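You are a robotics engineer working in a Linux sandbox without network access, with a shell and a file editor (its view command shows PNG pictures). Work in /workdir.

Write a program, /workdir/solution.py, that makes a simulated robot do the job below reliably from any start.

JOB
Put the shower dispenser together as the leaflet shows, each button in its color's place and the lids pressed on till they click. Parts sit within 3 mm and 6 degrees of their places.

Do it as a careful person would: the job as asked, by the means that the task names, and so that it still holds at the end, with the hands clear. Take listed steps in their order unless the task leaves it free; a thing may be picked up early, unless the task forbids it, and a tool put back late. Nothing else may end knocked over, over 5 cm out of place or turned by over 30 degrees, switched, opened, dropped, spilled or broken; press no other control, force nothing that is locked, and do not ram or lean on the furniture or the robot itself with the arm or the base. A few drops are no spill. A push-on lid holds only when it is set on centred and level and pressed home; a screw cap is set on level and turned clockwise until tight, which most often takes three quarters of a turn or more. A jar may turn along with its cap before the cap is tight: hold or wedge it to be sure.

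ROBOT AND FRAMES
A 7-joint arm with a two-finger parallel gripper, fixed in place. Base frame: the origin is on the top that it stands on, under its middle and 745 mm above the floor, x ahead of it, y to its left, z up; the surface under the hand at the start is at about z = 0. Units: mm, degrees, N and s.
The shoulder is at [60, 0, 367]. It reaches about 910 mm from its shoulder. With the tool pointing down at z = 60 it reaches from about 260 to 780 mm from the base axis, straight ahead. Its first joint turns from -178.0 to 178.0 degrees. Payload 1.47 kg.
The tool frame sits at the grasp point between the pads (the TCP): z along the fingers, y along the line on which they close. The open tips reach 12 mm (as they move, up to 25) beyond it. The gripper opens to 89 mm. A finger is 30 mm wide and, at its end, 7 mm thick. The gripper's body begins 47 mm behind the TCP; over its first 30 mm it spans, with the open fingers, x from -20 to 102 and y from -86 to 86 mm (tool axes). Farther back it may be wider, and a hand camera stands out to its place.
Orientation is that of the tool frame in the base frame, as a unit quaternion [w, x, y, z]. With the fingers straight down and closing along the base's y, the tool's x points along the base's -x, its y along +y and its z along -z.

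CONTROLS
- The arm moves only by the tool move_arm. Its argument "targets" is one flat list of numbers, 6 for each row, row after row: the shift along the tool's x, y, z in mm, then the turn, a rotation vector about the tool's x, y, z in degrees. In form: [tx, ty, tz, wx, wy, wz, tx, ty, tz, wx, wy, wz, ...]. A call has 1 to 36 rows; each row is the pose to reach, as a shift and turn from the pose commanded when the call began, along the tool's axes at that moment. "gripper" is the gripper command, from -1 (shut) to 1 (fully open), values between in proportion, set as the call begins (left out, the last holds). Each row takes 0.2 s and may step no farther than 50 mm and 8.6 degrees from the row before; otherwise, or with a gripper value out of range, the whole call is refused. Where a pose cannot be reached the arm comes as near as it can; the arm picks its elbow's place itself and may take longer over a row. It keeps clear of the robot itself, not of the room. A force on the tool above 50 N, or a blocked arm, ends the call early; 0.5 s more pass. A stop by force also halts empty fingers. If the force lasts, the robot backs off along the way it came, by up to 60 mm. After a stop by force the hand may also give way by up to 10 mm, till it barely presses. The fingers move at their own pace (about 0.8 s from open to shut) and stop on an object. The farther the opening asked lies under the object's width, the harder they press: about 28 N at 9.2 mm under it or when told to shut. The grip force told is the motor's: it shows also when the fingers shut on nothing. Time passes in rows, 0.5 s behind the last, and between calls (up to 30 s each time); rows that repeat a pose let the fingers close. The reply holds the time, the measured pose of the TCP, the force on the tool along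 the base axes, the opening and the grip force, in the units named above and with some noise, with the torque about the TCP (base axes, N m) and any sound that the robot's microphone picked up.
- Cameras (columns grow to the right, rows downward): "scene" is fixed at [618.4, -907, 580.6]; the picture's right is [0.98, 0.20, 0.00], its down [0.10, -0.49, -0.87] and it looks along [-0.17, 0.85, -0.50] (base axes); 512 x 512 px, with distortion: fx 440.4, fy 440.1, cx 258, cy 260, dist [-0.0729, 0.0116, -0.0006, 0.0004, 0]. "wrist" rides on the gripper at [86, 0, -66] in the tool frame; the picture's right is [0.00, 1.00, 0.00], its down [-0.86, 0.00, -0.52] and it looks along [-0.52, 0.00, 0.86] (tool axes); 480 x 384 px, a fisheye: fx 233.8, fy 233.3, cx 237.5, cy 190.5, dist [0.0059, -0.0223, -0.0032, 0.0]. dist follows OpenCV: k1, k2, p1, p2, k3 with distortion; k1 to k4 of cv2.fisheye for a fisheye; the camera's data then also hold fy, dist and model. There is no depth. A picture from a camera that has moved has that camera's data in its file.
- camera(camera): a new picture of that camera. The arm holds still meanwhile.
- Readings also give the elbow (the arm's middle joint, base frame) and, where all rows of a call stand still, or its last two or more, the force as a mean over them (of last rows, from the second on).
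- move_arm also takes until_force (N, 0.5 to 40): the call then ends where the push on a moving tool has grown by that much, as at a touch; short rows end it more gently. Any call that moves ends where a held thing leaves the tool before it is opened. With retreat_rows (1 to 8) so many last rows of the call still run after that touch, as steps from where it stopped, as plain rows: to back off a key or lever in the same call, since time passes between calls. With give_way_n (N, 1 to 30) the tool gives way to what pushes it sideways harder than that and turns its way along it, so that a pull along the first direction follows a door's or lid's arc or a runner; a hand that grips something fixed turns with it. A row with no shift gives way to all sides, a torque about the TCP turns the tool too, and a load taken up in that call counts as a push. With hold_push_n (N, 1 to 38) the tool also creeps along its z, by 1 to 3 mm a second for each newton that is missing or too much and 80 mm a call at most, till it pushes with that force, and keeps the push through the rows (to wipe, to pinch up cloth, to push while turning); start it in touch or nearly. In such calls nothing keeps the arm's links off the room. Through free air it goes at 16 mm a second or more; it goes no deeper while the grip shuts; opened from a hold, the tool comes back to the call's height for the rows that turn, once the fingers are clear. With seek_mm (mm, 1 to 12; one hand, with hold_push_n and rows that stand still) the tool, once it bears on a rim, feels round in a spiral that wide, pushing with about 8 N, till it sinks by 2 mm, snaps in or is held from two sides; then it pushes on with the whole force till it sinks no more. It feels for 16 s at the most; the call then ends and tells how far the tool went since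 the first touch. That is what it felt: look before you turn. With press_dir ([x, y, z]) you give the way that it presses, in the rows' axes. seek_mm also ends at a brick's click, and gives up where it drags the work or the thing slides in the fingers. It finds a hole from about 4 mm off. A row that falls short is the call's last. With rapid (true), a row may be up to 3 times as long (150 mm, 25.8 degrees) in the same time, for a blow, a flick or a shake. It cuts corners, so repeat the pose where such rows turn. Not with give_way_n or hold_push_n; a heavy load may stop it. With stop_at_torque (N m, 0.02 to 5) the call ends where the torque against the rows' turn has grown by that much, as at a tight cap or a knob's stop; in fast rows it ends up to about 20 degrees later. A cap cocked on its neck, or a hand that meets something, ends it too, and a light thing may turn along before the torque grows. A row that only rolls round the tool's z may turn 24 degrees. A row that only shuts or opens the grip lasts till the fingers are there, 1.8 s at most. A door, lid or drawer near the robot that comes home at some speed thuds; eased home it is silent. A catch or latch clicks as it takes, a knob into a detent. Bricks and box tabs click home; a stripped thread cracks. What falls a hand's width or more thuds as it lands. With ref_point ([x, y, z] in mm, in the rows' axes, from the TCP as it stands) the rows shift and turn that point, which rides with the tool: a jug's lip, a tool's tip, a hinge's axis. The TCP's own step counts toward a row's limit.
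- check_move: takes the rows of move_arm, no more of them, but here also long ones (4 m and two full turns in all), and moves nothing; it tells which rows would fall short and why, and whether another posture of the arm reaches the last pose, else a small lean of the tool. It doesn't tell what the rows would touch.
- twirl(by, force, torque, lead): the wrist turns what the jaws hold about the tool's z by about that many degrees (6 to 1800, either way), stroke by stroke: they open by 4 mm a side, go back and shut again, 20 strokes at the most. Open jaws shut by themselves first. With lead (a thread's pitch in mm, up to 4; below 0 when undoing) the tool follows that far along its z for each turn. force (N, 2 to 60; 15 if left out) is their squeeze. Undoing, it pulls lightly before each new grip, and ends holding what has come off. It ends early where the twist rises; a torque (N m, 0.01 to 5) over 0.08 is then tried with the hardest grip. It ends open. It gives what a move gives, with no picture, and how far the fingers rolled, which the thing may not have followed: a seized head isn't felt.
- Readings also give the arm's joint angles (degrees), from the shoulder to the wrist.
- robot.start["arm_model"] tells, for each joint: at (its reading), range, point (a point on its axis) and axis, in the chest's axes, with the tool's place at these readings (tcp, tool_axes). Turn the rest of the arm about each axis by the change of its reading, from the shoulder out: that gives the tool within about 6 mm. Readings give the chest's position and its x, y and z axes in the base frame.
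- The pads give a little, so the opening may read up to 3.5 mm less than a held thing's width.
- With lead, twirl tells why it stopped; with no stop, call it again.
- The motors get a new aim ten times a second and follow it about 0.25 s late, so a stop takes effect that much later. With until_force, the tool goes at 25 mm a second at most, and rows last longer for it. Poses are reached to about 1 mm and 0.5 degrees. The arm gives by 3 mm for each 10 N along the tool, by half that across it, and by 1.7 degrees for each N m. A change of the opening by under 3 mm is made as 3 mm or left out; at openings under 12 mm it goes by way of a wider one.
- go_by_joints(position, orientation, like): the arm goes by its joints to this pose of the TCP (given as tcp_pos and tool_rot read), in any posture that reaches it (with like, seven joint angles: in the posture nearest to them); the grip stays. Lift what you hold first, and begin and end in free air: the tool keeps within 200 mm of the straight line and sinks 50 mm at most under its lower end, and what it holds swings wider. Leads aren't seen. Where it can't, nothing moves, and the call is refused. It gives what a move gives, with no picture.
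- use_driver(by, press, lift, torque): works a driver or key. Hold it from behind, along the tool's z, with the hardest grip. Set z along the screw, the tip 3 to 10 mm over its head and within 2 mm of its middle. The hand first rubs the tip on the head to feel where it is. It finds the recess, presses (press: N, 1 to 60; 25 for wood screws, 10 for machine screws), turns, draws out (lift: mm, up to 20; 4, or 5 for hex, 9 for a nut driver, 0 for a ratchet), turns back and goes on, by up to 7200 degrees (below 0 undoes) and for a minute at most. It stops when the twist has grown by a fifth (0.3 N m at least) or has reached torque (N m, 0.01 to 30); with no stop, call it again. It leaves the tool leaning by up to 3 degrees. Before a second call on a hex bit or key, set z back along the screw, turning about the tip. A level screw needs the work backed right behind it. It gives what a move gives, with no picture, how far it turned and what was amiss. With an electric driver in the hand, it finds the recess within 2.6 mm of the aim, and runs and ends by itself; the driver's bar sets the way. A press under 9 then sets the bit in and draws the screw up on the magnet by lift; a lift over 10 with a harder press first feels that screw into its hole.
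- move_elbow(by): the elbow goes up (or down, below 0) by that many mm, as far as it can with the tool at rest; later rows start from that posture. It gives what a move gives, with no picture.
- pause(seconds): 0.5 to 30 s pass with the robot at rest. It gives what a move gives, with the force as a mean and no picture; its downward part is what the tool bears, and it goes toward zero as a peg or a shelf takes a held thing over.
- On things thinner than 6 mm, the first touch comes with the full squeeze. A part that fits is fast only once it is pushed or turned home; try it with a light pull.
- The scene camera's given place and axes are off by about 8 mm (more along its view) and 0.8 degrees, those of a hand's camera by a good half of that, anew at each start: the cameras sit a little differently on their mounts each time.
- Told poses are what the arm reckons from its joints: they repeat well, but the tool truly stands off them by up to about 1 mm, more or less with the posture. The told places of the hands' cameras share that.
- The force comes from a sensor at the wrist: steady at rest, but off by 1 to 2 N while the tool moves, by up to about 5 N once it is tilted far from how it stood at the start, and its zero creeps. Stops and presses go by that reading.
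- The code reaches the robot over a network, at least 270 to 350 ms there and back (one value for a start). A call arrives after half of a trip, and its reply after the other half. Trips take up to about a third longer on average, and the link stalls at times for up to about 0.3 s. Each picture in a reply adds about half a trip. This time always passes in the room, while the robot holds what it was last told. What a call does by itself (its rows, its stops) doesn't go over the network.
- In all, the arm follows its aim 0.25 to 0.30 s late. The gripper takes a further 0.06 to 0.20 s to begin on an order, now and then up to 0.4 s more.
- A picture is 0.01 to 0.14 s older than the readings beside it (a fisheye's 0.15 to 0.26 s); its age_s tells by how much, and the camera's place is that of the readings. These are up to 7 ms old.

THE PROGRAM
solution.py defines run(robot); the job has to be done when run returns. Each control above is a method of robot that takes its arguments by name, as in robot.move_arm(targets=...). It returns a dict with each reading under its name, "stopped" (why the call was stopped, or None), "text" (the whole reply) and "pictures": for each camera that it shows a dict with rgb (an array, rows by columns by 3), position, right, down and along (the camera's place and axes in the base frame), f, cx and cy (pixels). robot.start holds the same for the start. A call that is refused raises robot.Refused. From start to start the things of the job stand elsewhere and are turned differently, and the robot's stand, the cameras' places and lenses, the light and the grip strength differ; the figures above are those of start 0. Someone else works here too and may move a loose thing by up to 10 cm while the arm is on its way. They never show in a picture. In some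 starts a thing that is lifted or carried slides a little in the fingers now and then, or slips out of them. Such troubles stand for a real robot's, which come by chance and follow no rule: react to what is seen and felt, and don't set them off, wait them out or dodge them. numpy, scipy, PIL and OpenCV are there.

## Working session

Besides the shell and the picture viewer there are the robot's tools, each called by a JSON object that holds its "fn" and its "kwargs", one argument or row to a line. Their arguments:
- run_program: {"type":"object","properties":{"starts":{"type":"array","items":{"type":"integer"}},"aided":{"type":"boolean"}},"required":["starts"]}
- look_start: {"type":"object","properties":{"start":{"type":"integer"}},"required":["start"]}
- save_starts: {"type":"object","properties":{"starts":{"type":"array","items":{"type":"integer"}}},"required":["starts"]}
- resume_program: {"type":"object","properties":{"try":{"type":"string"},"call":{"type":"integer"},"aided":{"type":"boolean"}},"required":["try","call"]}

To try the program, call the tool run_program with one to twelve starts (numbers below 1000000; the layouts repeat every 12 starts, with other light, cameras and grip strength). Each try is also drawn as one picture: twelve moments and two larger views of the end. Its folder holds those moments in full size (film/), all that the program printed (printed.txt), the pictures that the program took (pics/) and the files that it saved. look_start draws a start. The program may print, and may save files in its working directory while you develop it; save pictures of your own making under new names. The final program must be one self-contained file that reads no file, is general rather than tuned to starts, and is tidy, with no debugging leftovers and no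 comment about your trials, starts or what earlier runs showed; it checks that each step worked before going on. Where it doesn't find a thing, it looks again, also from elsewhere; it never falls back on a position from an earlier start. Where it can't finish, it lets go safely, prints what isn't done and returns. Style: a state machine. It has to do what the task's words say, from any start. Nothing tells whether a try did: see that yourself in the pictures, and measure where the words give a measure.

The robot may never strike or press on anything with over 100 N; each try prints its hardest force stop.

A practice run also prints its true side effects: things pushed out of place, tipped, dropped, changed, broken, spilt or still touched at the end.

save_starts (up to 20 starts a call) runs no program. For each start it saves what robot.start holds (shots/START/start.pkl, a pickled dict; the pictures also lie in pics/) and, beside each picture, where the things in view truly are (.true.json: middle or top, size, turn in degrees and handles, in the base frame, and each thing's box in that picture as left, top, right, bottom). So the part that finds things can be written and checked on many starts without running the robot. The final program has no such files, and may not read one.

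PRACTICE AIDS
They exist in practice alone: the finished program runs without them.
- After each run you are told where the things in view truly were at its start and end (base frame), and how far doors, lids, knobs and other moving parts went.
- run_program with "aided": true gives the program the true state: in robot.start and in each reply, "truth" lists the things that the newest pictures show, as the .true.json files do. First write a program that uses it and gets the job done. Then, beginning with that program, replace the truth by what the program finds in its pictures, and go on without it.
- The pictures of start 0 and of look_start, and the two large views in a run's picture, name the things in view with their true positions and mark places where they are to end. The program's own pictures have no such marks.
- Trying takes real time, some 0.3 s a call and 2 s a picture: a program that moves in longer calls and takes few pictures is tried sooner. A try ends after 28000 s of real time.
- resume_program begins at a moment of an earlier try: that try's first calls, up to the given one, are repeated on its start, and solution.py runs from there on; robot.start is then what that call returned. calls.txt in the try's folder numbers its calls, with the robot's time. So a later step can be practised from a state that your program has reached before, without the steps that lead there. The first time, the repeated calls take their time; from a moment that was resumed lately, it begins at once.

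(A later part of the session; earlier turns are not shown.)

```bash
cd /workdir && cat src/a_geom.py src/b_shapes.py src/c_view.py src/g_fit.py
```

```text
"""Puts the shower dispenser together in the leaflet's order: pumps, buttons, chambers, lids.

The wrist camera maps the table, and box models of the stand, the leaflet and the parts are fitted to the edges in
its pictures. Each part is picked, turned by setting it down if need be, carried along a free path, lowered into its
seat by feel and checked in a picture. `Assembly` at the end of the file is the state machine that does this.
Units are mm, degrees and N."""

import functools
import itertools
import re

import cv2
import numpy as np
from scipy.spatial import cKDTree
from scipy.spatial.transform import Rotation

# ---------------------------------------------------------------- geometry

X, Y, Z = np.eye(3)


def rot(axis, degrees):
    """Rotation matrices about a coordinate axis (0, 1 or 2)."""
    angle = np.radians(np.asarray(degrees, float))
    i, j = (axis + 1) % 3, (axis + 2) % 3
    R = np.zeros(angle.shape + (3, 3))
    R[..., axis, axis] = 1
    R[..., i, i] = R[..., j, j] = np.cos(angle)
    R[..., j, i] = np.sin(angle)
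    R[..., i, j] = -np.sin(angle)
    return R


def turn(vector):
    return Rotation.from_rotvec(vector, degrees=True).as_matrix()


def turn_vector(R):
    return Rotation.from_matrix(R).as_rotvec(degrees=True)


def wrap(degrees):
    return (np.asarray(degrees) + 180.0) % 360.0 - 180.0


def norm(v):
    return np.linalg.norm(v, axis=-1)


def unit(v):
    return v / (norm(v)[..., None] + 1e-12)


class Pose:
    """A rigid placement: a position in mm and a rotation matrix."""

    def __init__(self, p=(0, 0, 0), R=np.eye(3)):
        self.p = np.array(p, float)
        self.R = np.array(R, float)

    @staticmethod
    def flat(x, y, yaw, z=0.0):
        return Pose((x, y, z), rot(2, yaw))

    def __matmul__(self, other):
        return Pose(self.p + self.R @ other.p, self.R @ other.R)

    def inv(self):
        return Pose(-self.R.T @ self.p, self.R.T)

    def to_world(self, points):
        return np.asarray(points, float) @ self.R.T + self.p

    def to_local(self, points):
        return (np.asarray(points, float) - self.p) @ self.R

    def shifted(self, shift):
        return Pose(self.p + shift, self.R)

    def nudged(self, twist):
        """The pose after a shift and a turn along its own axes."""
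        return self @ Pose(twist[:3], turn(twist[3:]))

    def twist_to(self, other):
        step = self.inv() @ other
        return np.concatenate([step.p, turn_vector(step.R)])

    def gap(self, other):
        """Distance in mm and angle in degrees to another pose."""
        twist = self.twist_to(other)
        return norm(twist[:3]), norm(twist[3:])

    @property
    def yaw(self):
        return np.degrees(np.arctan2(self.R[1, 0], self.R[0, 0]))


def box_distance(points, boxes):
    """Signed distance of points to the nearest of some boxes (rows of x0, x1, y0, y1, z0, z1)."""
    lo, hi = boxes[:, 0:6:2], boxes[:, 1:6:2]
    out = np.abs(points[..., None, :] - (lo + hi) / 2) - (hi - lo) / 2
    return (norm(np.maximum(out, 0)) + np.minimum(out.max(-1), 0)).min(-1)


def sight_blocked(points, eye, boxes, grow):
    """Whether the lines from points to an eye cross any of the boxes, grown by some mm."""
    way = (eye - points)[:, None, :]
    way = np.where(np.abs(way) < 1e-9, 1e-9, way)
    a = (boxes[:, 0:6:2] - grow - points[:, None, :]) / way
    b = (boxes[:, 1:6:2] + grow - points[:, None, :]) / way
    enter, leave = np.minimum(a, b).max(-1), np.maximum(a, b).min(-1)
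    return ((enter < leave) & (leave > 0) & (enter < 1)).any(-1)


def box_corners(box):
    return np.array(list(itertools.product(box[0:2], box[2:4], box[4:6])), float)


def grid(*axes):
    return np.stack(np.meshgrid(*axes, indexing="ij"), -1).reshape(-1, len(axes))


# ---------------------------------------------------------------- the kit and the robot's mount


class Shape:
    """A thing made of boxes: rows of x0, x1, y0, y1, z0, z1, edge radius and tone.

    `bulk` bounds it for collisions. Boxes listed in `plain` give no edges; those in `keys` tell
    which way a square body is turned. `grips` are the pairs of faces that the fingers can take,
    as a closing axis and the box between them; the tips reach `depth` under its top. `rests` are
    the turns after which it lies still. `signs` tell its faces apart: a face's normal, a line of
    points on it, a step to either side, and whether the line stands out from its sides."""

    def __init__(self, name, boxes, bulk, step=3.0, plain=(), keys=(), lowest=0.0, grips=(), depth=0.0, rests=(),
                 signs=(), symmetry=1):
        self.name = name
        self.boxes = np.array(boxes, float)
        self.bulk = np.array(bulk, float)
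        self.grips = [(axis, np.array(box, float)) for axis, box in grips]
        self.rests = [turn(vector) for vector in [(0, 0, 0), *rests]]
        self.depth, self.signs, self.symmetry = depth, signs, symmetry
        self.corners = np.concatenate([box_corners(box) for box in self.boxes])
        self.middle = (self.corners.min(0) + self.corners.max(0)) / 2
        self.radius = norm(self.corners - self.middle).max()
        self._sample_edges(step, plain, lowest)
        self.on_key = np.isin(self.edge // 12, keys)

    def _sample_edges(self, step, plain, lowest):
        samples = []
        for index, box in enumerate(self.boxes):
            if index in plain:
                continue
            same_tone = self.boxes[(self.boxes[:, 7] == box[7]) & (np.arange(len(self.boxes)) != index)]
            for axis, side1, side2 in itertools.product(range(3), (0, 1), (0, 1)):
                i, j = (axis + 1) % 3, (axis + 2) % 3
                low, high = box[2 * axis] + box[6] + 1, box[2 * axis + 1] - box[6] - 1
                count = int((high - low) // step) + 1
                n1, n2 = np.eye(3)[i] * (2 * side1 - 1), np.eye(3)[j] * (2 * side2 - 1)
                edge = (index * 3 + axis) * 4 + side1 * 2 + side2
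                for along in (low + high) / 2 + (np.arange(count) - (count - 1) / 2) * step:
                    point = np.zeros(3)
                    point[[axis, i, j]] = along, box[2 * i + side1], box[2 * j + side2]
                    probes = point + 0.7 * np.array([n1 - n2, n2 - n1, n1 + n2])
                    if point[2] >= lowest and (not len(same_tone) or (box_distance(probes, same_tone) > 0).all()):
                        samples.append((point, np.eye(3)[axis], n1, n2, box[6], edge))
        self.point, self.tangent, self.n1, self.n2, self.rounding, self.edge = map(np.array, zip(*samples))

    def outline(self, eye):
        """Edge points as seen from an eye, and whether each shows as a line and is a contour."""
        to_eye = eye - self.point
        a, b = (to_eye * self.n1).sum(1), (to_eye * self.n2).sum(1)
        contour = a * b < 0
        normal = unit(np.where(contour[:, None], self.n1 * np.abs(b)[:, None] + self.n2 * np.abs(a)[:, None],
                               self.n1 + self.n2))
        crease = (a > 0) & (b > 0) & (self.rounding < 2)
        return self.point + self.rounding[:, None] * (normal - self.n1 - self.n2), contour | crease, contour

    def resting(self, rest, spot, yaw):
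        """The pose in which it lies on a level surface in one of its rests, its middle over a spot of that surface."""
        R = rot(2, yaw) @ self.rests[rest]
        return Pose(spot - [*(R @ self.middle)[:2], (self.corners @ R[2]).min()], R)


WHITE, GREY, DARK, CLEAR, TINT = range(5)
BAYS = (-78.0, 0.0, 78.0)
SEAT_Y, SEAT_Z, PLATE_Z = 12.2, 50.0, 12.5
SIDES = [(90, 0, 0), (-90, 0, 0), (0, 90, 0), (0, -90, 0)]
OVER = [(180, 0, 0)]

STAND = Shape(
    "stand",
    [[-118.5, 118.5, -64, 64, 0, 12.5, 1.5, GREY], [-114.5, 114.5, -11.9, 51.6, 12.5, 49.5, 0.6, WHITE],
     [-114.5, 114.5, 50.6, 62.6, 12.5, 122, 1.9, WHITE]]
    + [[x - 8.5, x + 8.5, 40.1, 43.6, 86, 119, 0, WHITE] for x in BAYS]
    + [[x - 22.7, x + 22.7, -11, 34.6, 50, 56, 0, DARK] for x in BAYS],
    bulk=[[-120, 120, -65, 65, 0, 12], [-114, 114, -12, 51, 0, 50], [-114, 114, 50, 63, 0, 122]]
    + [[x - 8.5, x + 8.5, 39.5, 51, 86, 120] for x in BAYS]
    + [[x - 22.7, x + 22.7, -11, 34.6, 50, 56] for x in BAYS],
    step=4.0, plain=(6, 7, 8), lowest=11.5)
PUMP = Shape(
    "pump",
    [[-20, 20, -20, 20, 0, 34, 0, GREY], [-12, 12, -38, -19, 9, 29.3, 2, GREY],
     [-8, 8, -48, -44.5, 9, 28.5, 0, DARK], [-3, 3, -45, -37, 9, 28, 0, DARK], [-5, 5, -5, 5, 33, 42, 0, WHITE]],
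    bulk=[[-20, 20, -20, 20, 0, 34], [-12, 12, -38, -20, 1, 29], [-8, 8, -48, -38, 9, 29], [-6, 6, -6, 6, 34, 42]],
    step=2.0, plain=(3, 4), keys=(1, 2), depth=22,
    rests=SIDES[1:] + [(163, 0, 0), (-152, 0, 0), (0, 152, 0), (0, -152, 0)],
    grips=[(0, [-20, 20, -20, 20, 0, 34]), (1, [-8, 8, -48, 20, 9, 28])],
    signs=[(Z, grid([-3, 3], [-3, 3], [41]), 13 * aside, True) for aside in (X, Y)])
CHAMBER = Shape(
    "chamber",
    [[-26, 26, -26, 26, 0, 9.3, 0, WHITE], [-26, 26, -26, 26, 9.3, 90, 0, CLEAR],
     [-13.4, -4, 25, 35.4, 0, 35, 0, WHITE], [4, 13.4, 25, 35.4, 0, 35, 0, WHITE]],
    bulk=[[-26, 26, -26, 26, 0, 90], [-13.4, 13.4, 26, 35.4, 0, 35]],
    keys=(2, 3), depth=28, rests=SIDES[:1] + SIDES[2:] + OVER + [(-99.7, 0, 0)],
    grips=[(0, [-26, 26, -26, 26, 0, 90]), (1, [-26, 26, -26, 26, 38, 90])])
LID = Shape(
    "lid",
    [[-26.5, 26.5, -26.5, 26.5, 6.4, 21.4, 3.5, WHITE], [-21.8, 21.8, -21.8, 21.8, 0, 6.6, 0, GREY]],
    bulk=[[-26.5, 26.5, -26.5, 26.5, 6.8, 21], [-22.7, 22.7, -22.7, 22.7, 0, 7]],
    step=2.5, depth=10, rests=SIDES[:1] + OVER, symmetry=4,
    grips=[(0, [-26.5, 26.5, -24, 24, 9, 19]), (1, [-24, 24, -26.5, 26.5, 9, 19])],
    signs=[(side * Z, line + [0, 0, 12 + 9 * side], 24.5 * aside, side < 0) for side in (1, -1)
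           for line, aside in ((grid([0], [-12, 0, 12], [0]), X), (grid([-12, 0, 12], [0], [0]), Y))])
BUTTON = Shape(
    "button",
    [[-22, 22, -8, -1.8, 0, 30, 1, TINT], [-22, -3.4, -2, 8, 0, 30, 0, TINT], [3.4, 22, -2, 8, 0, 30, 0, TINT],
     [-4, 4, -2, 8, 22.4, 30, 0, TINT]],
    bulk=[[-22, 22, -8, 8, 0, 30]],
    step=2.0, depth=21, rests=SIDES + OVER,
    grips=[(axis, [-22, 22, -8, 8, 0, 30]) for axis in range(3)],
    signs=[(side * Y, grid([0], [8 * side], z), 9 * X, side > 0 and z[0] < 22)
           for side in (1, -1) for z in ([2, 4.5, 7], [11, 15, 19], [25.5, 27.5])]
    + [(side * Z, grid([0], [1, 3.5, 6], [15 + 15 * side]), 14 * X, side < 0) for side in (1, -1)])

LEAFLET = Shape("leaflet", [[-210, 210, 0, 2, 0, 301, 0, WHITE]], bulk=[[-216, 216, -6, 30, -3, 308]], step=8.0)
LEAFLET_ON_EASEL = Pose((0, 1, 4), rot(0, -30))
PLAN_BARS = (81.0, 126.0, 170.0)
EASEL = np.array([[-212, 212, 0, 200, 0, 10], [-212, 212, 80, 200, 0, 130], [-212, 212, 130, 200, 0, 265]], float)

GROUND = np.array([[-3000, 3000, -3000, 3000, -100, 0]], float)
# The robot's plate, pedestal, pole with its flange and head, and foot, in the base frame.
MOUNT = np.array([[-137, 138, -131, 216, 70, 100], [-95, 95, -95, 95, 0, 70], [-128, -78, 147, 197, 100, 800],
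                  [-146, -60, 129, 215, 100, 110], [-205, 0, 70, 275, 755, 915], [-35, 123, -63, 63, 100, 170],
                  [0, 120, -60, 60, 170, 400]], float)


# ---------------------------------------------------------------- pictures

# The wrist camera in the tool frame; its axes are right, down and along.
WRIST_CAMERA = Pose((86.4, 0.0, -67.0), rot(1, -31.1) @ rot(2, 90))


def finger_reach(opening):
    """How far the fingertips stand beyond the TCP."""
    return np.sqrt(55.0 ** 2 - (opening / 2 - 9) ** 2) - 30


def finger_boxes(opening):
    half, tip = opening / 2, finger_reach(opening)
    right = np.array([[-15.7, 15.7, half, half + 7.2, tip - 46, tip],
                      [-9, 9, half, half + 14, tip - 50, tip - 10],
                      [-16, 16, half - 3, half + 19, tip - 62, tip - 39],
                      [-9, 9, half, half + 32, -90, tip - 50],
                      [-9, 9, half, min(half + 48, 86), -90, tip - 58]])
    left = right[:, [0, 1, 3, 2, 4, 5]] * [1, 1, -1, -1, 1, 1]
    return np.concatenate([right, left])


PALM = np.array([[-20, 32, -51, 51, -100, -47], [-37, 38, -51, 51, -152, -90]], float)
FITTINGS = np.array([[70, 108, -17, 17, -100, -56], [35, 80, -7, 7, -128, -80], [-56, -20, -18, 18, -122, -82]], float)


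class View:
    """A picture with its camera.

    `mount` corrects the told camera pose along its own axes; its seventh number is how many
    pixels a bright area spills over a black one."""

    def __init__(self, picture, opening=None, mount=np.zeros(7)):
        self.rgb = np.asarray(picture["rgb"])
        self.size = np.array(self.rgb.shape[1::-1])
        axes = np.array([picture["right"], picture["down"], picture["along"]], float).T
        self.told = Pose(picture["position"], Rotation.from_matrix(axes).as_matrix())
        self.focal = np.array([picture["f"], picture.get("fy", picture["f"])])
        self.centre = np.array([picture["cx"], picture["cy"]])
        self.dist = np.array(picture.get("dist", np.zeros(5)), float)
        self.fisheye = picture.get("model") == "fisheye"
        self.opening = opening
        self.tool = self.told @ WRIST_CAMERA.inv()
        self.smooth = cv2.GaussianBlur(self.rgb.astype(np.float32), (0, 0), 0.6)
        self.set_mount(mount)

    def set_mount(self, mount):
        self.mount = mount
        self.camera = self.told.nudged(mount[:6])
        self.eye = self.camera.p

    def project(self, points, camera=None):
        local = (camera or self.camera).to_local(points)
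        k, across, depth = self.dist, local[..., :2], local[..., 2]
        if self.fisheye:
            r = norm(across) + 1e-9
            t = np.arctan2(r, depth)
            bent = np.where(t < 1.3, t * np.polyval([k[3], k[2], k[1], k[0], 1], t * t), 9.0)
            return across * (bent / r)[..., None] * self.focal + self.centre
        flat = across / np.maximum(depth, 1e-3)[..., None]
        x, y = flat[..., 0], flat[..., 1]
        r2 = np.minimum(x * x + y * y, 2.0)
        skew = np.stack([2 * k[2] * x * y + k[3] * (r2 + 2 * x * x), k[2] * (r2 + 2 * y * y) + 2 * k[3] * x * y], -1)
        bent = flat * np.polyval([k[4], k[1], k[0], 1], r2)[..., None] + np.clip(skew, -0.1, 0.1)
        return np.clip(bent * self.focal + self.centre, -1e4, 1e4)

    def in_frame(self, pixels, border=3):
        inside = ((pixels > border) & (pixels < self.size - 1 - border)).all(-1)
        return inside & (norm(pixels - self.centre) < 0.51 * self.size[0] - border) if self.fisheye else inside

    def behind_hand(self, points, grow):
        if self.opening is None:
            return np.zeros(len(points), bool)
        hand = np.concatenate([finger_boxes(self.opening), PALM + [0, 4, -4, 4, 0, 4]])
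        return sight_blocked(self.tool.to_local(points), self.tool.to_local(self.eye), hand, grow)

    def sees(self, points, solids=(), grow=3.0):
        """Which points show in the picture, hidden neither by the hand nor by (pose, boxes) pairs."""
        seen = self.in_frame(self.project(points))
        seen[seen] = ~self.behind_hand(points[seen], grow)
        for pose, boxes in solids:
            seen[seen] = ~sight_blocked(pose.to_local(points[seen]), pose.to_local(self.eye), boxes, grow)
        return seen

    def sample(self, image, points):
        return sample(image, self.project(points))

    def chroma(self):
        """Per pixel: warmth (red over blue), lean (magenta over green) and brightness, as logarithms."""
        r, g, b = np.log(cv2.GaussianBlur(self.smooth, (0, 0), 0.6) + 8).transpose(2, 0, 1)
        return np.stack([r - b, r + b - 2 * g, (r + g + b) / 3], -1)

    def bare(self):
        """The chroma that the bare wooden top would have at each pixel."""
        chroma = self.chroma
        warmth, lean = chroma[..., 0], chroma[..., 1]
        brown = (warmth > 0.3) & (warmth < 1.3) & (lean > -0.15) & (lean < 0.35)
        if brown.mean() < 0.01:
            return np.broadcast_to(np.float32([0.7, 0.05, 4.4]), chroma.shape)
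        typical = np.median(chroma[brown & (warmth >= np.percentile(warmth[brown], 30))], 0)
        expected = np.broadcast_to(typical, chroma.shape)
        for _ in range(3):
            ratio = warmth / expected[..., 0]
            wood = (ratio > 0.72) & (ratio < 1.4) & (np.abs(lean - expected[..., 1]) < 0.15)
            wood = cv2.erode(wood.astype(np.float32), np.ones((5, 5)))
            weight = cv2.blur(cv2.blur(wood, (35, 35)), (35, 35))[..., None]
            total = cv2.blur(cv2.blur(chroma * wood[..., None], (35, 35)), (35, 35))
            expected = (total + 0.02 * typical) / (weight + 0.02)
        return expected

    def foreign(self):
        """Per pixel, from 0 where it shows bare wood to 1 where it shows something else."""
        ratio = self.chroma[..., 0] / self.bare[..., 0]
        _, lean, brightness = (self.chroma - self.bare).transpose(2, 0, 1)
        signs = [(0.85 - ratio) / 0.3, (ratio - 1.3) / 0.3, (np.abs(lean) - 0.12) / 0.15, (brightness - 0.3) / 0.25]
        return np.clip(np.max(signs, 0), 0, 1).astype(np.float32)

    def vivid(self):
        """Per pixel, from 0 for wood and greys to 1 for a strong colour."""
        warmth, lean = self.chroma[..., 0], self.chroma[..., 1] - self.bare[..., 1]
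        signs = [(warmth / self.bare[..., 0] - 1.25) / 0.3, (np.abs(lean) - 0.2) / 0.2, (-warmth - 0.4) / 0.3]
        return np.clip(np.max(signs, 0), 0, 1).astype(np.float32)

    def unlike_wall(self):
        """Per pixel, 1 where it is too green or too blue to show a wall."""
        return ((self.chroma[..., 0] < -0.25) | (self.chroma[..., 1] - self.bare[..., 1] < -0.25)).astype(np.float32)


def sample(image, pixels, how=cv2.INTER_LINEAR):
    """Values of an image at an array of pixel positions."""
    flat = pixels.reshape(-1, 2).astype(np.float32)
    padded = np.concatenate([flat, np.zeros((512 - len(flat) % 512, 2), np.float32)]).reshape(-1, 512, 2)
    values = cv2.remap(image, padded, None, how, borderMode=cv2.BORDER_REPLICATE)
    return values.reshape((-1,) + image.shape[2:])[:len(flat)].reshape(pixels.shape[:-1] + image.shape[2:])


# ---------------------------------------------------------------- fitting shapes to edges

ON_TABLE = np.array([10.0, 10.0, 0.4, 0.15, 0.15, 15.0])
FLAT = np.array([10.0, 10.0, 0.005, 0.002, 0.002, 15.0])
MOUNT_SPREAD = np.array([4.0, 4.0, 7.0, 0.5, 0.5, 0.5, 1.0])
VIEW_SPREAD = np.array([0.3, 0.3, 0.3, 0.05, 0.05, 0.05])
WIDE_REACHES = (8, 6, 4, 3, 2, 1.5)


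class Marks:
    """The edges found in a picture, within `reach` pixels of where a shape's own edges should show."""

    def __init__(self, view, shape, pose, reach, solids=()):
        eye = pose.to_local(view.eye)
        points, facing, contour = shape.outline(eye)
        shown = np.flatnonzero(facing)
        shown = shown[~sight_blocked(shape.point[shown], eye, shape.boxes, -0.15)]
        shown = shown[view.sees(pose.to_world(points[shown]), solids, grow=1.5)]
        pixels = view.project(pose.to_world(points[shown]))
        along = view.project(pose.to_world(points[shown] + shape.tangent[shown])) - pixels
        normal = unit(along)[:, ::-1] * [1, -1]
        keep = (norm(along) > 0.25 * view.focal[0] / norm(points[shown] - eye)) & view.in_frame(pixels, reach + 3)
        keep &= ~self._crowded(pixels, normal, shape.edge[shown], contour[shown])
        self.view, self.index = view, shown[keep]
        self.points, self.normal, self.contour = points[self.index], normal[keep], contour[self.index]
        self.offset, self.strength, self.contrast = self._search(view.smooth, pixels[keep], self.normal, reach)
        self.found = pixels[keep] + self.normal * self.offset[:, None]

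    @staticmethod
    def _crowded(pixels, normal, edge, contour):
        """Marks too close beside another edge to be told from it; a contour prevails over a crease."""
        crowded = np.zeros(len(pixels), bool)
        a, b = cKDTree(pixels).query_pairs(5.0, output_type="ndarray").T
        gap = np.abs(((pixels[a] - pixels[b]) * normal[a]).sum(1))
        beside = (edge[a] != edge[b]) & (np.abs((normal[a] * normal[b]).sum(1)) > 0.8) & (gap < 2.5)
        crowded[a[beside & ~contour[a]]] = crowded[b[beside & ~contour[b]]] = True
        return crowded

    @staticmethod
    def _search(image, pixels, normal, reach):
        steps = np.arange(-reach - 2, reach + 2.01, 0.25)
        line = pixels[:, None] + normal[:, None] * steps[:, None]
        aside = (normal[:, ::-1] * [1, -1])[:, None]
        profile = sum(sample(image, line + k * aside, cv2.INTER_CUBIC) for k in (-1, 0, 1)) / 3
        slope, steps = norm(profile[:, 4:] - profile[:, :-4]), steps[2:-2]
        peaks = (slope[:, 1:-1] >= slope[:, :-2]) & (slope[:, 1:-1] > slope[:, 2:]) & (np.abs(steps[1:-1]) <= reach)
        merit = peaks * slope[:, 1:-1] * np.exp(-1.1 * (steps[1:-1] / reach) ** 2)
        rows, best = np.arange(len(pixels))[:, None], merit.argmax(1)[:, None] + 1
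        window = np.clip(best + np.arange(-5, 6), 0, len(steps) - 1)
        weight = np.maximum(slope[rows, window] - 0.5 * slope[rows, best], 0) + 1e-9
        sides = profile[rows, np.clip(best + [-5, 9], 0, len(steps) + 3)].mean(-1) + 10
        strength = slope[rows, best][:, 0] / (sides.mean(1) + 30) * (merit.max(1) > 0)
        return (weight * steps[window]).sum(1) / weight.sum(1), strength, (sides[:, 1] - sides[:, 0]) / sides.sum(1)

    @property
    def weight(self):
        return np.clip((self.strength - 0.04) / 0.2, 0, 1)

    @property
    def agreement(self):
        """Per mark, from 0 to 1: how clearly an edge shows right where it should."""
        miss = self.offset + self.view.mount[6] * self.contrast
        return np.clip((self.strength - 0.03) / 0.09, 0, 1) * np.exp(-0.5 * (miss / 0.9) ** 2)

    def linearise(self, pose, camera, spill):
        """Residuals in pixels, their gradients by the marks' places, and those places."""
        world = pose.to_world(self.points)
        moved = self.view.project(world[:, None] + np.vstack([np.zeros(3), 0.1 * np.eye(3)]), camera)
        across = ((moved - self.found[:, None]) * self.normal[:, None]).sum(-1)
        return across[:, 0] - spill * self.contrast, (across[:, 1:] - across[:, :1]) / 0.1, world


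def twist_gradient(gradient, world, frame):
    """Gradients by a shift and a turn of points along the axes of a frame."""
    local = gradient @ frame.R
    return np.hstack([local, np.radians(np.cross(frame.to_local(world), local))])


def agreement(shape, pose, views, solids=()):
    """The share of a shape's visible contours that show in the pictures, and how many marks there are."""
    marks = [Marks(view, shape, pose, 2.0, solids) for view in views]
    values = np.concatenate([m.agreement[m.contour] for m in marks])
    return values.sum() / (len(values) + 3), len(values)


def fit(shape, pose, views, solids=(), spread=ON_TABLE, frame=None, reaches=(4, 3, 2, 1.5), calibrate=False):
    """The pose that lays a shape's edges best on those in the pictures.

    It may shift and turn along the axes of `frame` by about `spread`. With `calibrate` the
    camera's mount is fitted too, and set in the views."""
    frame = frame or Pose(pose.to_world(shape.middle) * [1, 1, 0])
    relative, mount = frame.inv() @ pose, views[0].mount
    prior = np.concatenate([np.zeros(6), mount * (not calibrate), np.zeros(6 * len(views))])
    spreads = np.concatenate([spread, MOUNT_SPREAD if calibrate else [1e-3] * 6 + [0.2],
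                              np.tile(VIEW_SPREAD if len(views) > 1 else [1e-3] * 6, len(views))])
    x = np.concatenate([np.zeros(6), mount, np.zeros(6 * len(views))])
    for reach in reaches:
        marks = [Marks(view, shape, frame.nudged(x[:6]) @ relative, reach, solids) for view in views]
        for _ in range(3):
            moved = frame.nudged(x[:6])
            matrix, vector = np.diag(spreads ** -2.0), (x - prior) / spreads ** 2
            for k, mark in enumerate(marks):
                columns = np.r_[0:13, 13 + 6 * k:19 + 6 * k]
                camera = mark.view.told.nudged(x[6:12]).nudged(x[columns[13:]])
                residual, gradient, world = mark.linearise(moved @ relative, camera, x[12])
                by_camera = -twist_gradient(gradient, world, camera)
                J = np.hstack([twist_gradient(gradient, world, moved), by_camera, -mark.contrast[:, None], by_camera])
                weight = mark.weight / (1 + (residual / (0.4 * reach)) ** 2) ** 2
                matrix[np.ix_(columns, columns)] += J.T @ (J * weight[:, None])
                vector[columns] += J.T @ (weight * residual)
            x = x - np.linalg.solve(matrix, vector)
        if calibrate:
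            for view in views:
                view.set_mount(x[6:13])
    return frame.nudged(x[:6]) @ relative
```

```bash
cd /workdir && cat dev/t77.py; cat dev/t76.py; cat dev/t75.py; cat dev/viz.py; cat dev/dbg.py; cat dev/rep.py
```

```text
from viz import *
import os,re,sys
def filling(view, pose):
    rays = view.tool.to_world(grid(np.linspace(-110, 40, 100), [-7, 7], [65]))
    inside = sight_blocked(pose.to_local(rays), pose.to_local(view.eye), BUTTON.bulk, 0)
    around = sight_blocked(pose.to_local(rays), pose.to_local(view.eye), BUTTON.bulk, 4)
    vivid = view.sample(view.vivid, rays)
    return vivid[inside].mean(), vivid[around&~inside].mean(), np.percentile(vivid[inside],70)
out=[]
for run in [r for r in sorted(os.listdir('../runs')) if r[:3] in ('034','039','044','045')]:
    L=load_log(run)
    for e,f in zip(L,L[1:]):
        if e['load'] and e['load'][0]=='button':
            v=e['view']; p=v.tool@Pose(*(f if f['load'] else e)['load'][1])
            out.append((run,e['n'],*filling(v,p)))
a=np.array([o[2:] for o in out]); np.set_printoptions(precision=2,suppress=True)
print(len(a)); print(np.percentile(a,[0,1,5,25,50,75,95,99,100],axis=0).T)
d=(a[:,0]-a[:,1])/np.maximum(a[:,2],.05); print(np.percentile(d,[0,1,5,10,25,50,75,95,100]))
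for k in np.argsort(d)[:24]: print(out[k][0],out[k][1],a[k],round(d[k],2),end=' | ')
from viz import *
import os,re,sys
cases=[('034_start44',48),('034_start44',270),('034_start44',387),('034_start45',380),('034_start45',517),('034_start49',346),('034_start49',348),('039_start51',400),('039_start52',329),('039_start55',181),('044_start58',387),('044_start60',174),('044_start60',217),('044_start61',323),('044_start61',461),('044_start61',470),('045_start65',370),('045_start65',404)]
ims=[]
for run,n in cases[int(sys.argv[1])::2]:
    L=load_log(run); k=[i for i,e in enumerate(L) if e['n']==n][0]; e=L[k]; v=e['view']
    j=k
    while L[j-1]['load']: j-=1
    shape=SHAPES[e['load'][0]]; held=Pose(*L[j]['load'][1]); pads=v.tool@Pose((0,0,12)); R=[]
    for dx,dz,pv in grid(range(-9,10,3),range(-3,16,3),[-8,0,8]):
        p=pads@Pose((dx,0,dz),rot(1,pv))@pads.inv()@v.tool@held
        p=fit(shape,p,[v],(),IN_HAND*[2,1,2,1,2,1],pads,reaches=(3,2,1.5)); s,c=agreement(shape,p,[v])
        m=Marks(v,shape,p,2.0); R.append((m.agreement.sum(),s,c,p))
    R.sort(key=lambda r:-r[0]); p=R[0][3]
    tw=Pose().twist_to(pads.inv()@p@(v.tool@held).inv()@pads)
    print(run,n,shape.name,'gravity in tool',(-Z@v.tool.R).round(2),'best',f'{R[0][1]:.2f}/{R[0][2]}',tw.round(1)[[0,2,4]],flush=True)
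    ims.append(draw(v,shape,p,size=300,pad=50,text=f"{run[1:3]}_{run[-2:]} {n}"))
pickle.dump(ims,open(f'/workdir/tmp/t76_{sys.argv[1]}.pkl','wb'))
from viz import *
import os,re
ims=[]
for run in [r for r in sorted(os.listdir('../runs')) if r[:3] in ('034','039','044','045')]:
    T=open(f'../runs/{run}/log.txt').read().split('\n'); ks=[]
    for i,l in enumerate(T):
        if 'SLID' in l and 'held' in l and 'trial' in T[i-1]:
            k=[int(m.group(1)) for x in T[:i] if (m:=re.search(r' look (\d+) ',x))][-1]; ks.append(k)
    if not ks: continue
    L=load_log(run)
    for k in ks:
        e,f=L[k],L[k+1]
        if not f['load']: continue
        a,b=Pose(*e['load'][1]),Pose(*f['load'][1]); v=e['view']
        ims.append(draw(v,SHAPES[e['load'][0]],v.tool@b,size=300,pad=50,text=f"{run[1:3]}_{run[-2:]} {e['n']} {norm(a.p-b.p):.1f}"))
print(len(ims)); mont(ims,n=6)
import sys; sys.path.insert(0,'/workdir/dev')
from lib import *
import pickle, json, time, glob
np.set_printoptions(precision=2,suppress=True,linewidth=170)
def draw(view,shape,pose,solids=(),size=400,pad=20,text=None):
    m=Marks(view,shape,pose,2.0,solids); uv=view.project(pose.to_world(m.points))
    cs=view.project(pose.to_world(shape.corners)); cs=np.clip(cs,0,view.size)
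    c=(cs.min(0)+cs.max(0))/2;k=size/(np.ptp(cs,axis=0).max()+pad);A=np.array([[k,0,size/2-k*c[0]],[0,k,size/2-k*c[1]]])
    im=cv2.warpAffine(view.rgb[:,:,::-1].copy(),A,(size,size),flags=cv2.INTER_CUBIC)
    for p,a in zip(uv*k+A[:,2],m.agreement): cv2.circle(im,(int(p[0]*16),int(p[1]*16)),18,(0,220,0) if a>.5 else (0,0,255),-1,cv2.LINE_AA,4)
    if text: cv2.putText(im,text,(4,16),0,0.5,(0,255,255),1,cv2.LINE_AA)
    return im
def mont(ims,f='/workdir/tmp/a.png',n=4):
    ims=list(ims)
    while len(ims)%n: ims.append(ims[0]*0)
    cv2.imwrite(f,np.vstack([np.hstack(ims[i:i+n]) for i in range(0,len(ims),n)]))
KINDS={'dispenser stand':(STAND,0),'pump':(PUMP,14),'soap chamber':(CHAMBER,-5),'chamber lid':(LID,0)}
def truth_pose(t):
    shape,dy=KINDS.get(t['name'],(BUTTON,0))
    return shape,Pose.flat(*t['centre'][:2],t['yaw'])@Pose((0,dy,0))
def truth(s):
    out={}
    for f in sum([glob.glob(f'/workdir/shots/{k}/pics/*.true.json') for k in range(s%12,32,12)],[]):
        for t in json.load(open(f))['things']: out[(t['name'],*t['centre'])]=t
    return list(out.values())
SHAPES={k.name:k for k in (STAND,PUMP,BUTTON,CHAMBER,LID)}
def load_log(run):
    L=pickle.load(open(f'/workdir/runs/{run}/log.pkl','rb'))
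    for e in L: e['view']=View(e['pic'],e['opening'],e['mount'])
    return L
def true_near(e,shape,p):
    c=[(truth_pose(t)[1],t) for t in e['truth'] or [] if truth_pose(t)[0] is shape and t['name']!='leaflet']
    return min(c,key=lambda x:norm(x[0].p-p)) if c else (None,None)
def scene_at(run,n):
    St=pickle.load(open(f'/workdir/runs/{run}/states.pkl','rb')); d=St[n]; sc=Scene(); t=sc.table
    sc.stand,sc.leaflet,t.frame,t.half=Pose(*d['stand']),Pose(*d['leaflet']),Pose(*d['frame']),d['half']
    t.wood,t.open=(np.unpackbits(d[k])[:len(t.points)].astype(bool) for k in ('wood','open'))
    for s,v in zip(sc.seats,d['seats']): s.filled,s.clicked,s.hue=v
    for name,p,h,e,k in d['loose']:
        part=Part(SHAPES[name],Pose(*p),0.0 if k is None else SEAT_Z,None if k is None else sc.seats[k]); part.hue,part.examined=h,e; sc.loose.append(part)
    return sc


# ======== development only
import pickle as _pk, time as _time, traceback as _tb
np.set_printoptions(precision=1, suppress=True, linewidth=170)
LOG = []; _f = open('log.txt', 'w')
def log(*a): print(*a, file=_f, flush=True)
CAP = [2400]; STATES = {}
class Capped(Exception): pass
class Spy:
    def __init__(self, robot): self.r = robot; self.start = robot.start; self.Refused = robot.Refused; self.t = 0; self.n = 0; self.truth = robot.start.get('truth')
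    def __getattr__(self, name):
        fn = getattr(self.r, name)
        def call(**kw):
            self.n += 1
            if self.t > CAP[0]: raise Capped()
            try: r = fn(**kw)
            except self.Refused as e:
                self.n -= 1; log(f'   #{self.n} {name} REFUSED {e}', np.array(kw.get('like', []))); raise
            self.t = r.get('time_s', self.t); self.last = r
            if name == 'camera': self.truth = r.get('truth'); self.pic = r['pictures'][kw['camera']]
            elif name == 'check_move': log(f'   #{self.n} check', r['text'][:150]) if 'short' in r['text'] else None
            else:
                extra = {k: v for k, v in kw.items() if k not in ('targets', 'position', 'orientation', 'like')}
                snd = [l for l in r.get('text', '').split('\n') if any(w in l for w in ('heard',))]
                log(f"   #{self.n} {self.t:.0f}s {name} {extra or ''} -> {np.array(r['tcp_pos'])} F{np.array(r['ft_force'])} w{r['width']}", (r['stopped'] or '')[:40], *snd, *(['q', np.round(r['joint angles']).astype(int).tolist()] if name == 'go_by_joints' else []))
            return r
        return call
def _wrap(cls, name, after=None):
    fn = getattr(cls, name)
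    def w(self, *a, **k):
        if after is None: log(f'{name} t={self.robot.t:.0f}', self.part.shape.name if self.part else '', self.seat or '')
        r = fn(self, *a, **k)
        if after: after(self, a, r)
        return r
    setattr(cls, name, w)
for _n in 'survey calibrate find_parts choose pick carry set_down insert verify recover put_aside press inspect withdraw examine straighten level_pump ease_back'.split():
    if hasattr(Assembly, _n): _wrap(Assembly, _n)
def _P(p): return None if p is None else (p.p, p.R)
JOB = None
def _look(self, a, view):
    import sys
    f = sys._getframe(2); chain = []
    while f and len(chain) < 12: chain.append(f.f_code.co_name); f = f.f_back
    j = JOB; sc = j.scene
    LOG.append(dict(n=self.robot.n, pic=self.robot.pic, truth=self.robot.truth, opening=self.opening, mount=self.mount, where=[c for c in chain if c != 'w'][:2],
        load=self.load and (self.load[0].name, _P(self.load[1])), part=j.part and (j.part.shape.name, _P(j.part.pose)), stand=_P(sc.stand), leaflet=_P(sc.leaflet),
        loose=[(p.shape.name, _P(p.pose)) for p in sc.loose], filled=[s.filled for s in sc.seats], seat=j.seat and sc.seats.index(j.seat)))
    log(f'   #{self.robot.n} look {len(LOG) - 1}', LOG[-1]['where'])
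_wrap(Arm, 'look', _look)
_agreement = agreement
def agreement(shape, pose, views, solids=()):
    import sys
    r = _agreement(shape, pose, views, solids); who = sys._getframe(1).f_code.co_name
    if who not in ('recognise',) and not (who == 'shows' and sys._getframe(2).f_code.co_name == 'occupant') and not (who == 'trial' and sys._getframe(1).f_locals['slide']): log(f'     {who.replace("shows", "seated")} {shape.name} agree {r[0]:.2f}/{r[1]} at {pose.p} rot {turn_vector(rot(2, -pose.yaw) @ pose.R)[:2]} yaw {pose.yaw:.1f}')
    return r
_wrap(Assembly, 'check_load', lambda s, a, r: log('     held', 'SLID' * (r is s.grasp), s.arm.load[1].p, turn_vector(s.arm.load[1].R.T @ tool_axes(90).T)))
_wrap(Scene, 'find_parts', lambda s, a, r: log('     parts', [(p.shape.name, *p.spot[:2].round().astype(int).tolist(), round(p.pose.yaw), *([p.pose.R[2].round().tolist()] if p.pose.R[2, 2] < .9 else [])) for p in s.loose], 'missing', len(s.missing())))
_wrap(Scene, 'review', lambda s, a, r: log('     review', ''.join('x' if t.filled else '.' for t in s.seats), [(str(p.seat), *(s.stand @ p.seat.local).twist_to(p.pose).round(1).tolist()) for p in s.loose if p.seat]))
_choose = Assembly.choose
def _ch(self):
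    sc = self.scene; t = sc.table
    STATES[self.robot.n] = dict(mount=self.arm.mount, stand=_P(sc.stand), leaflet=_P(sc.leaflet), frame=_P(t.frame), half=t.half, wood=np.packbits(t.wood), open=np.packbits(t.open),
        seats=[(s.filled, s.clicked, s.hue) for s in sc.seats], loose=[(p.shape.name, _P(p.pose), p.hue, p.examined, p.seat and sc.seats.index(p.seat)) for p in sc.loose])
    log(f'   state {self.robot.n}')
    return _choose(self)
Assembly.choose = _ch
def restore(job, run, n):
    d = _pk.load(open(f'/workdir/runs/{run}/states.pkl', 'rb'))[n]; sc = job.scene; t = sc.table; job.robot.n = n
    job.arm.mount, sc.stand, sc.leaflet, t.frame, t.half = d['mount'], Pose(*d['stand']), Pose(*d['leaflet']), Pose(*d['frame']), d['half']
    t.wood, t.open = (np.unpackbits(d[k])[:len(t.points)].astype(bool) for k in ('wood', 'open'))
    for s, v in zip(sc.seats, d['seats']): s.filled, s.clicked, s.hue = v
    for name, p, h, e, k in d['loose']:
        part = Part({s.name: s for s in KIT}[name], Pose(*p), 0.0 if k is None else SEAT_Z, None if k is None else sc.seats[k]); part.hue, part.examined = h, e; sc.loose.append(part)
    sc.handled = {s.shape for s in sc.seats if s.filled} | {sc.step()}
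    job.focus = None; job.begin = job.choose
_init = Setback.__init__
def _si(self, reason, *a, **k): log('SETBACK', reason); _init(self, reason, *a, **k)
Setback.__init__ = _si
def run(robot):
    global JOB
    JOB = Assembly(Spy(robot))
    if 'tweak' in globals(): tweak(JOB)
    try: JOB.run()
    except Capped: print('CAPPED')
    except Exception: log(_tb.format_exc()); print(_tb.format_exc()[-900:])
    finally:
        _pk.dump(STATES, open('states.pkl', 'wb')); _pk.dump(LOG, open('log.pkl', 'wb')); log('mount', np.round(JOB.arm.mount, 2).tolist())
import re,sys,glob
for f in sorted(sum([glob.glob(f'/workdir/runs/{a}*/log.txt') for a in sys.argv[1:]],[])):
    L=open(f).read().split('\n'); out=[]; st=''; n=0
    for i,l in enumerate(L):
        if l and l[0]!=' ' and not l.startswith('SETB'): st=l.split()[0]
        if l.startswith('insert'): n=0
        if st=='insert' and 'sight_seat stand' in l: n+=1
        if st=='verify' and 'seated' in l: w=l.split(); out.append(f"{w[1][0]}{float(w[3].split('/')[0])*100:.0f}"+('' if n==2 else f'x{n-1}'))
        if 'SLID' in l and (not out or out[-1][0]!='S'): out.append(f'S@{i}')
        if l.startswith(('straighten','press','set_down')): out.append(f'{l.split()[0]}@{i}')
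        if l.startswith('SETBACK'): out.append(f"[{l[8:].replace('the ','')[:34]}@{i}]")
        if l.startswith('     review'): out.append(f'<{l[12:90].strip()}>')
        if 'Traceback' in l: out.append(f'CRASH@{i}')
    print(f[14:-8],' '.join(out))
```

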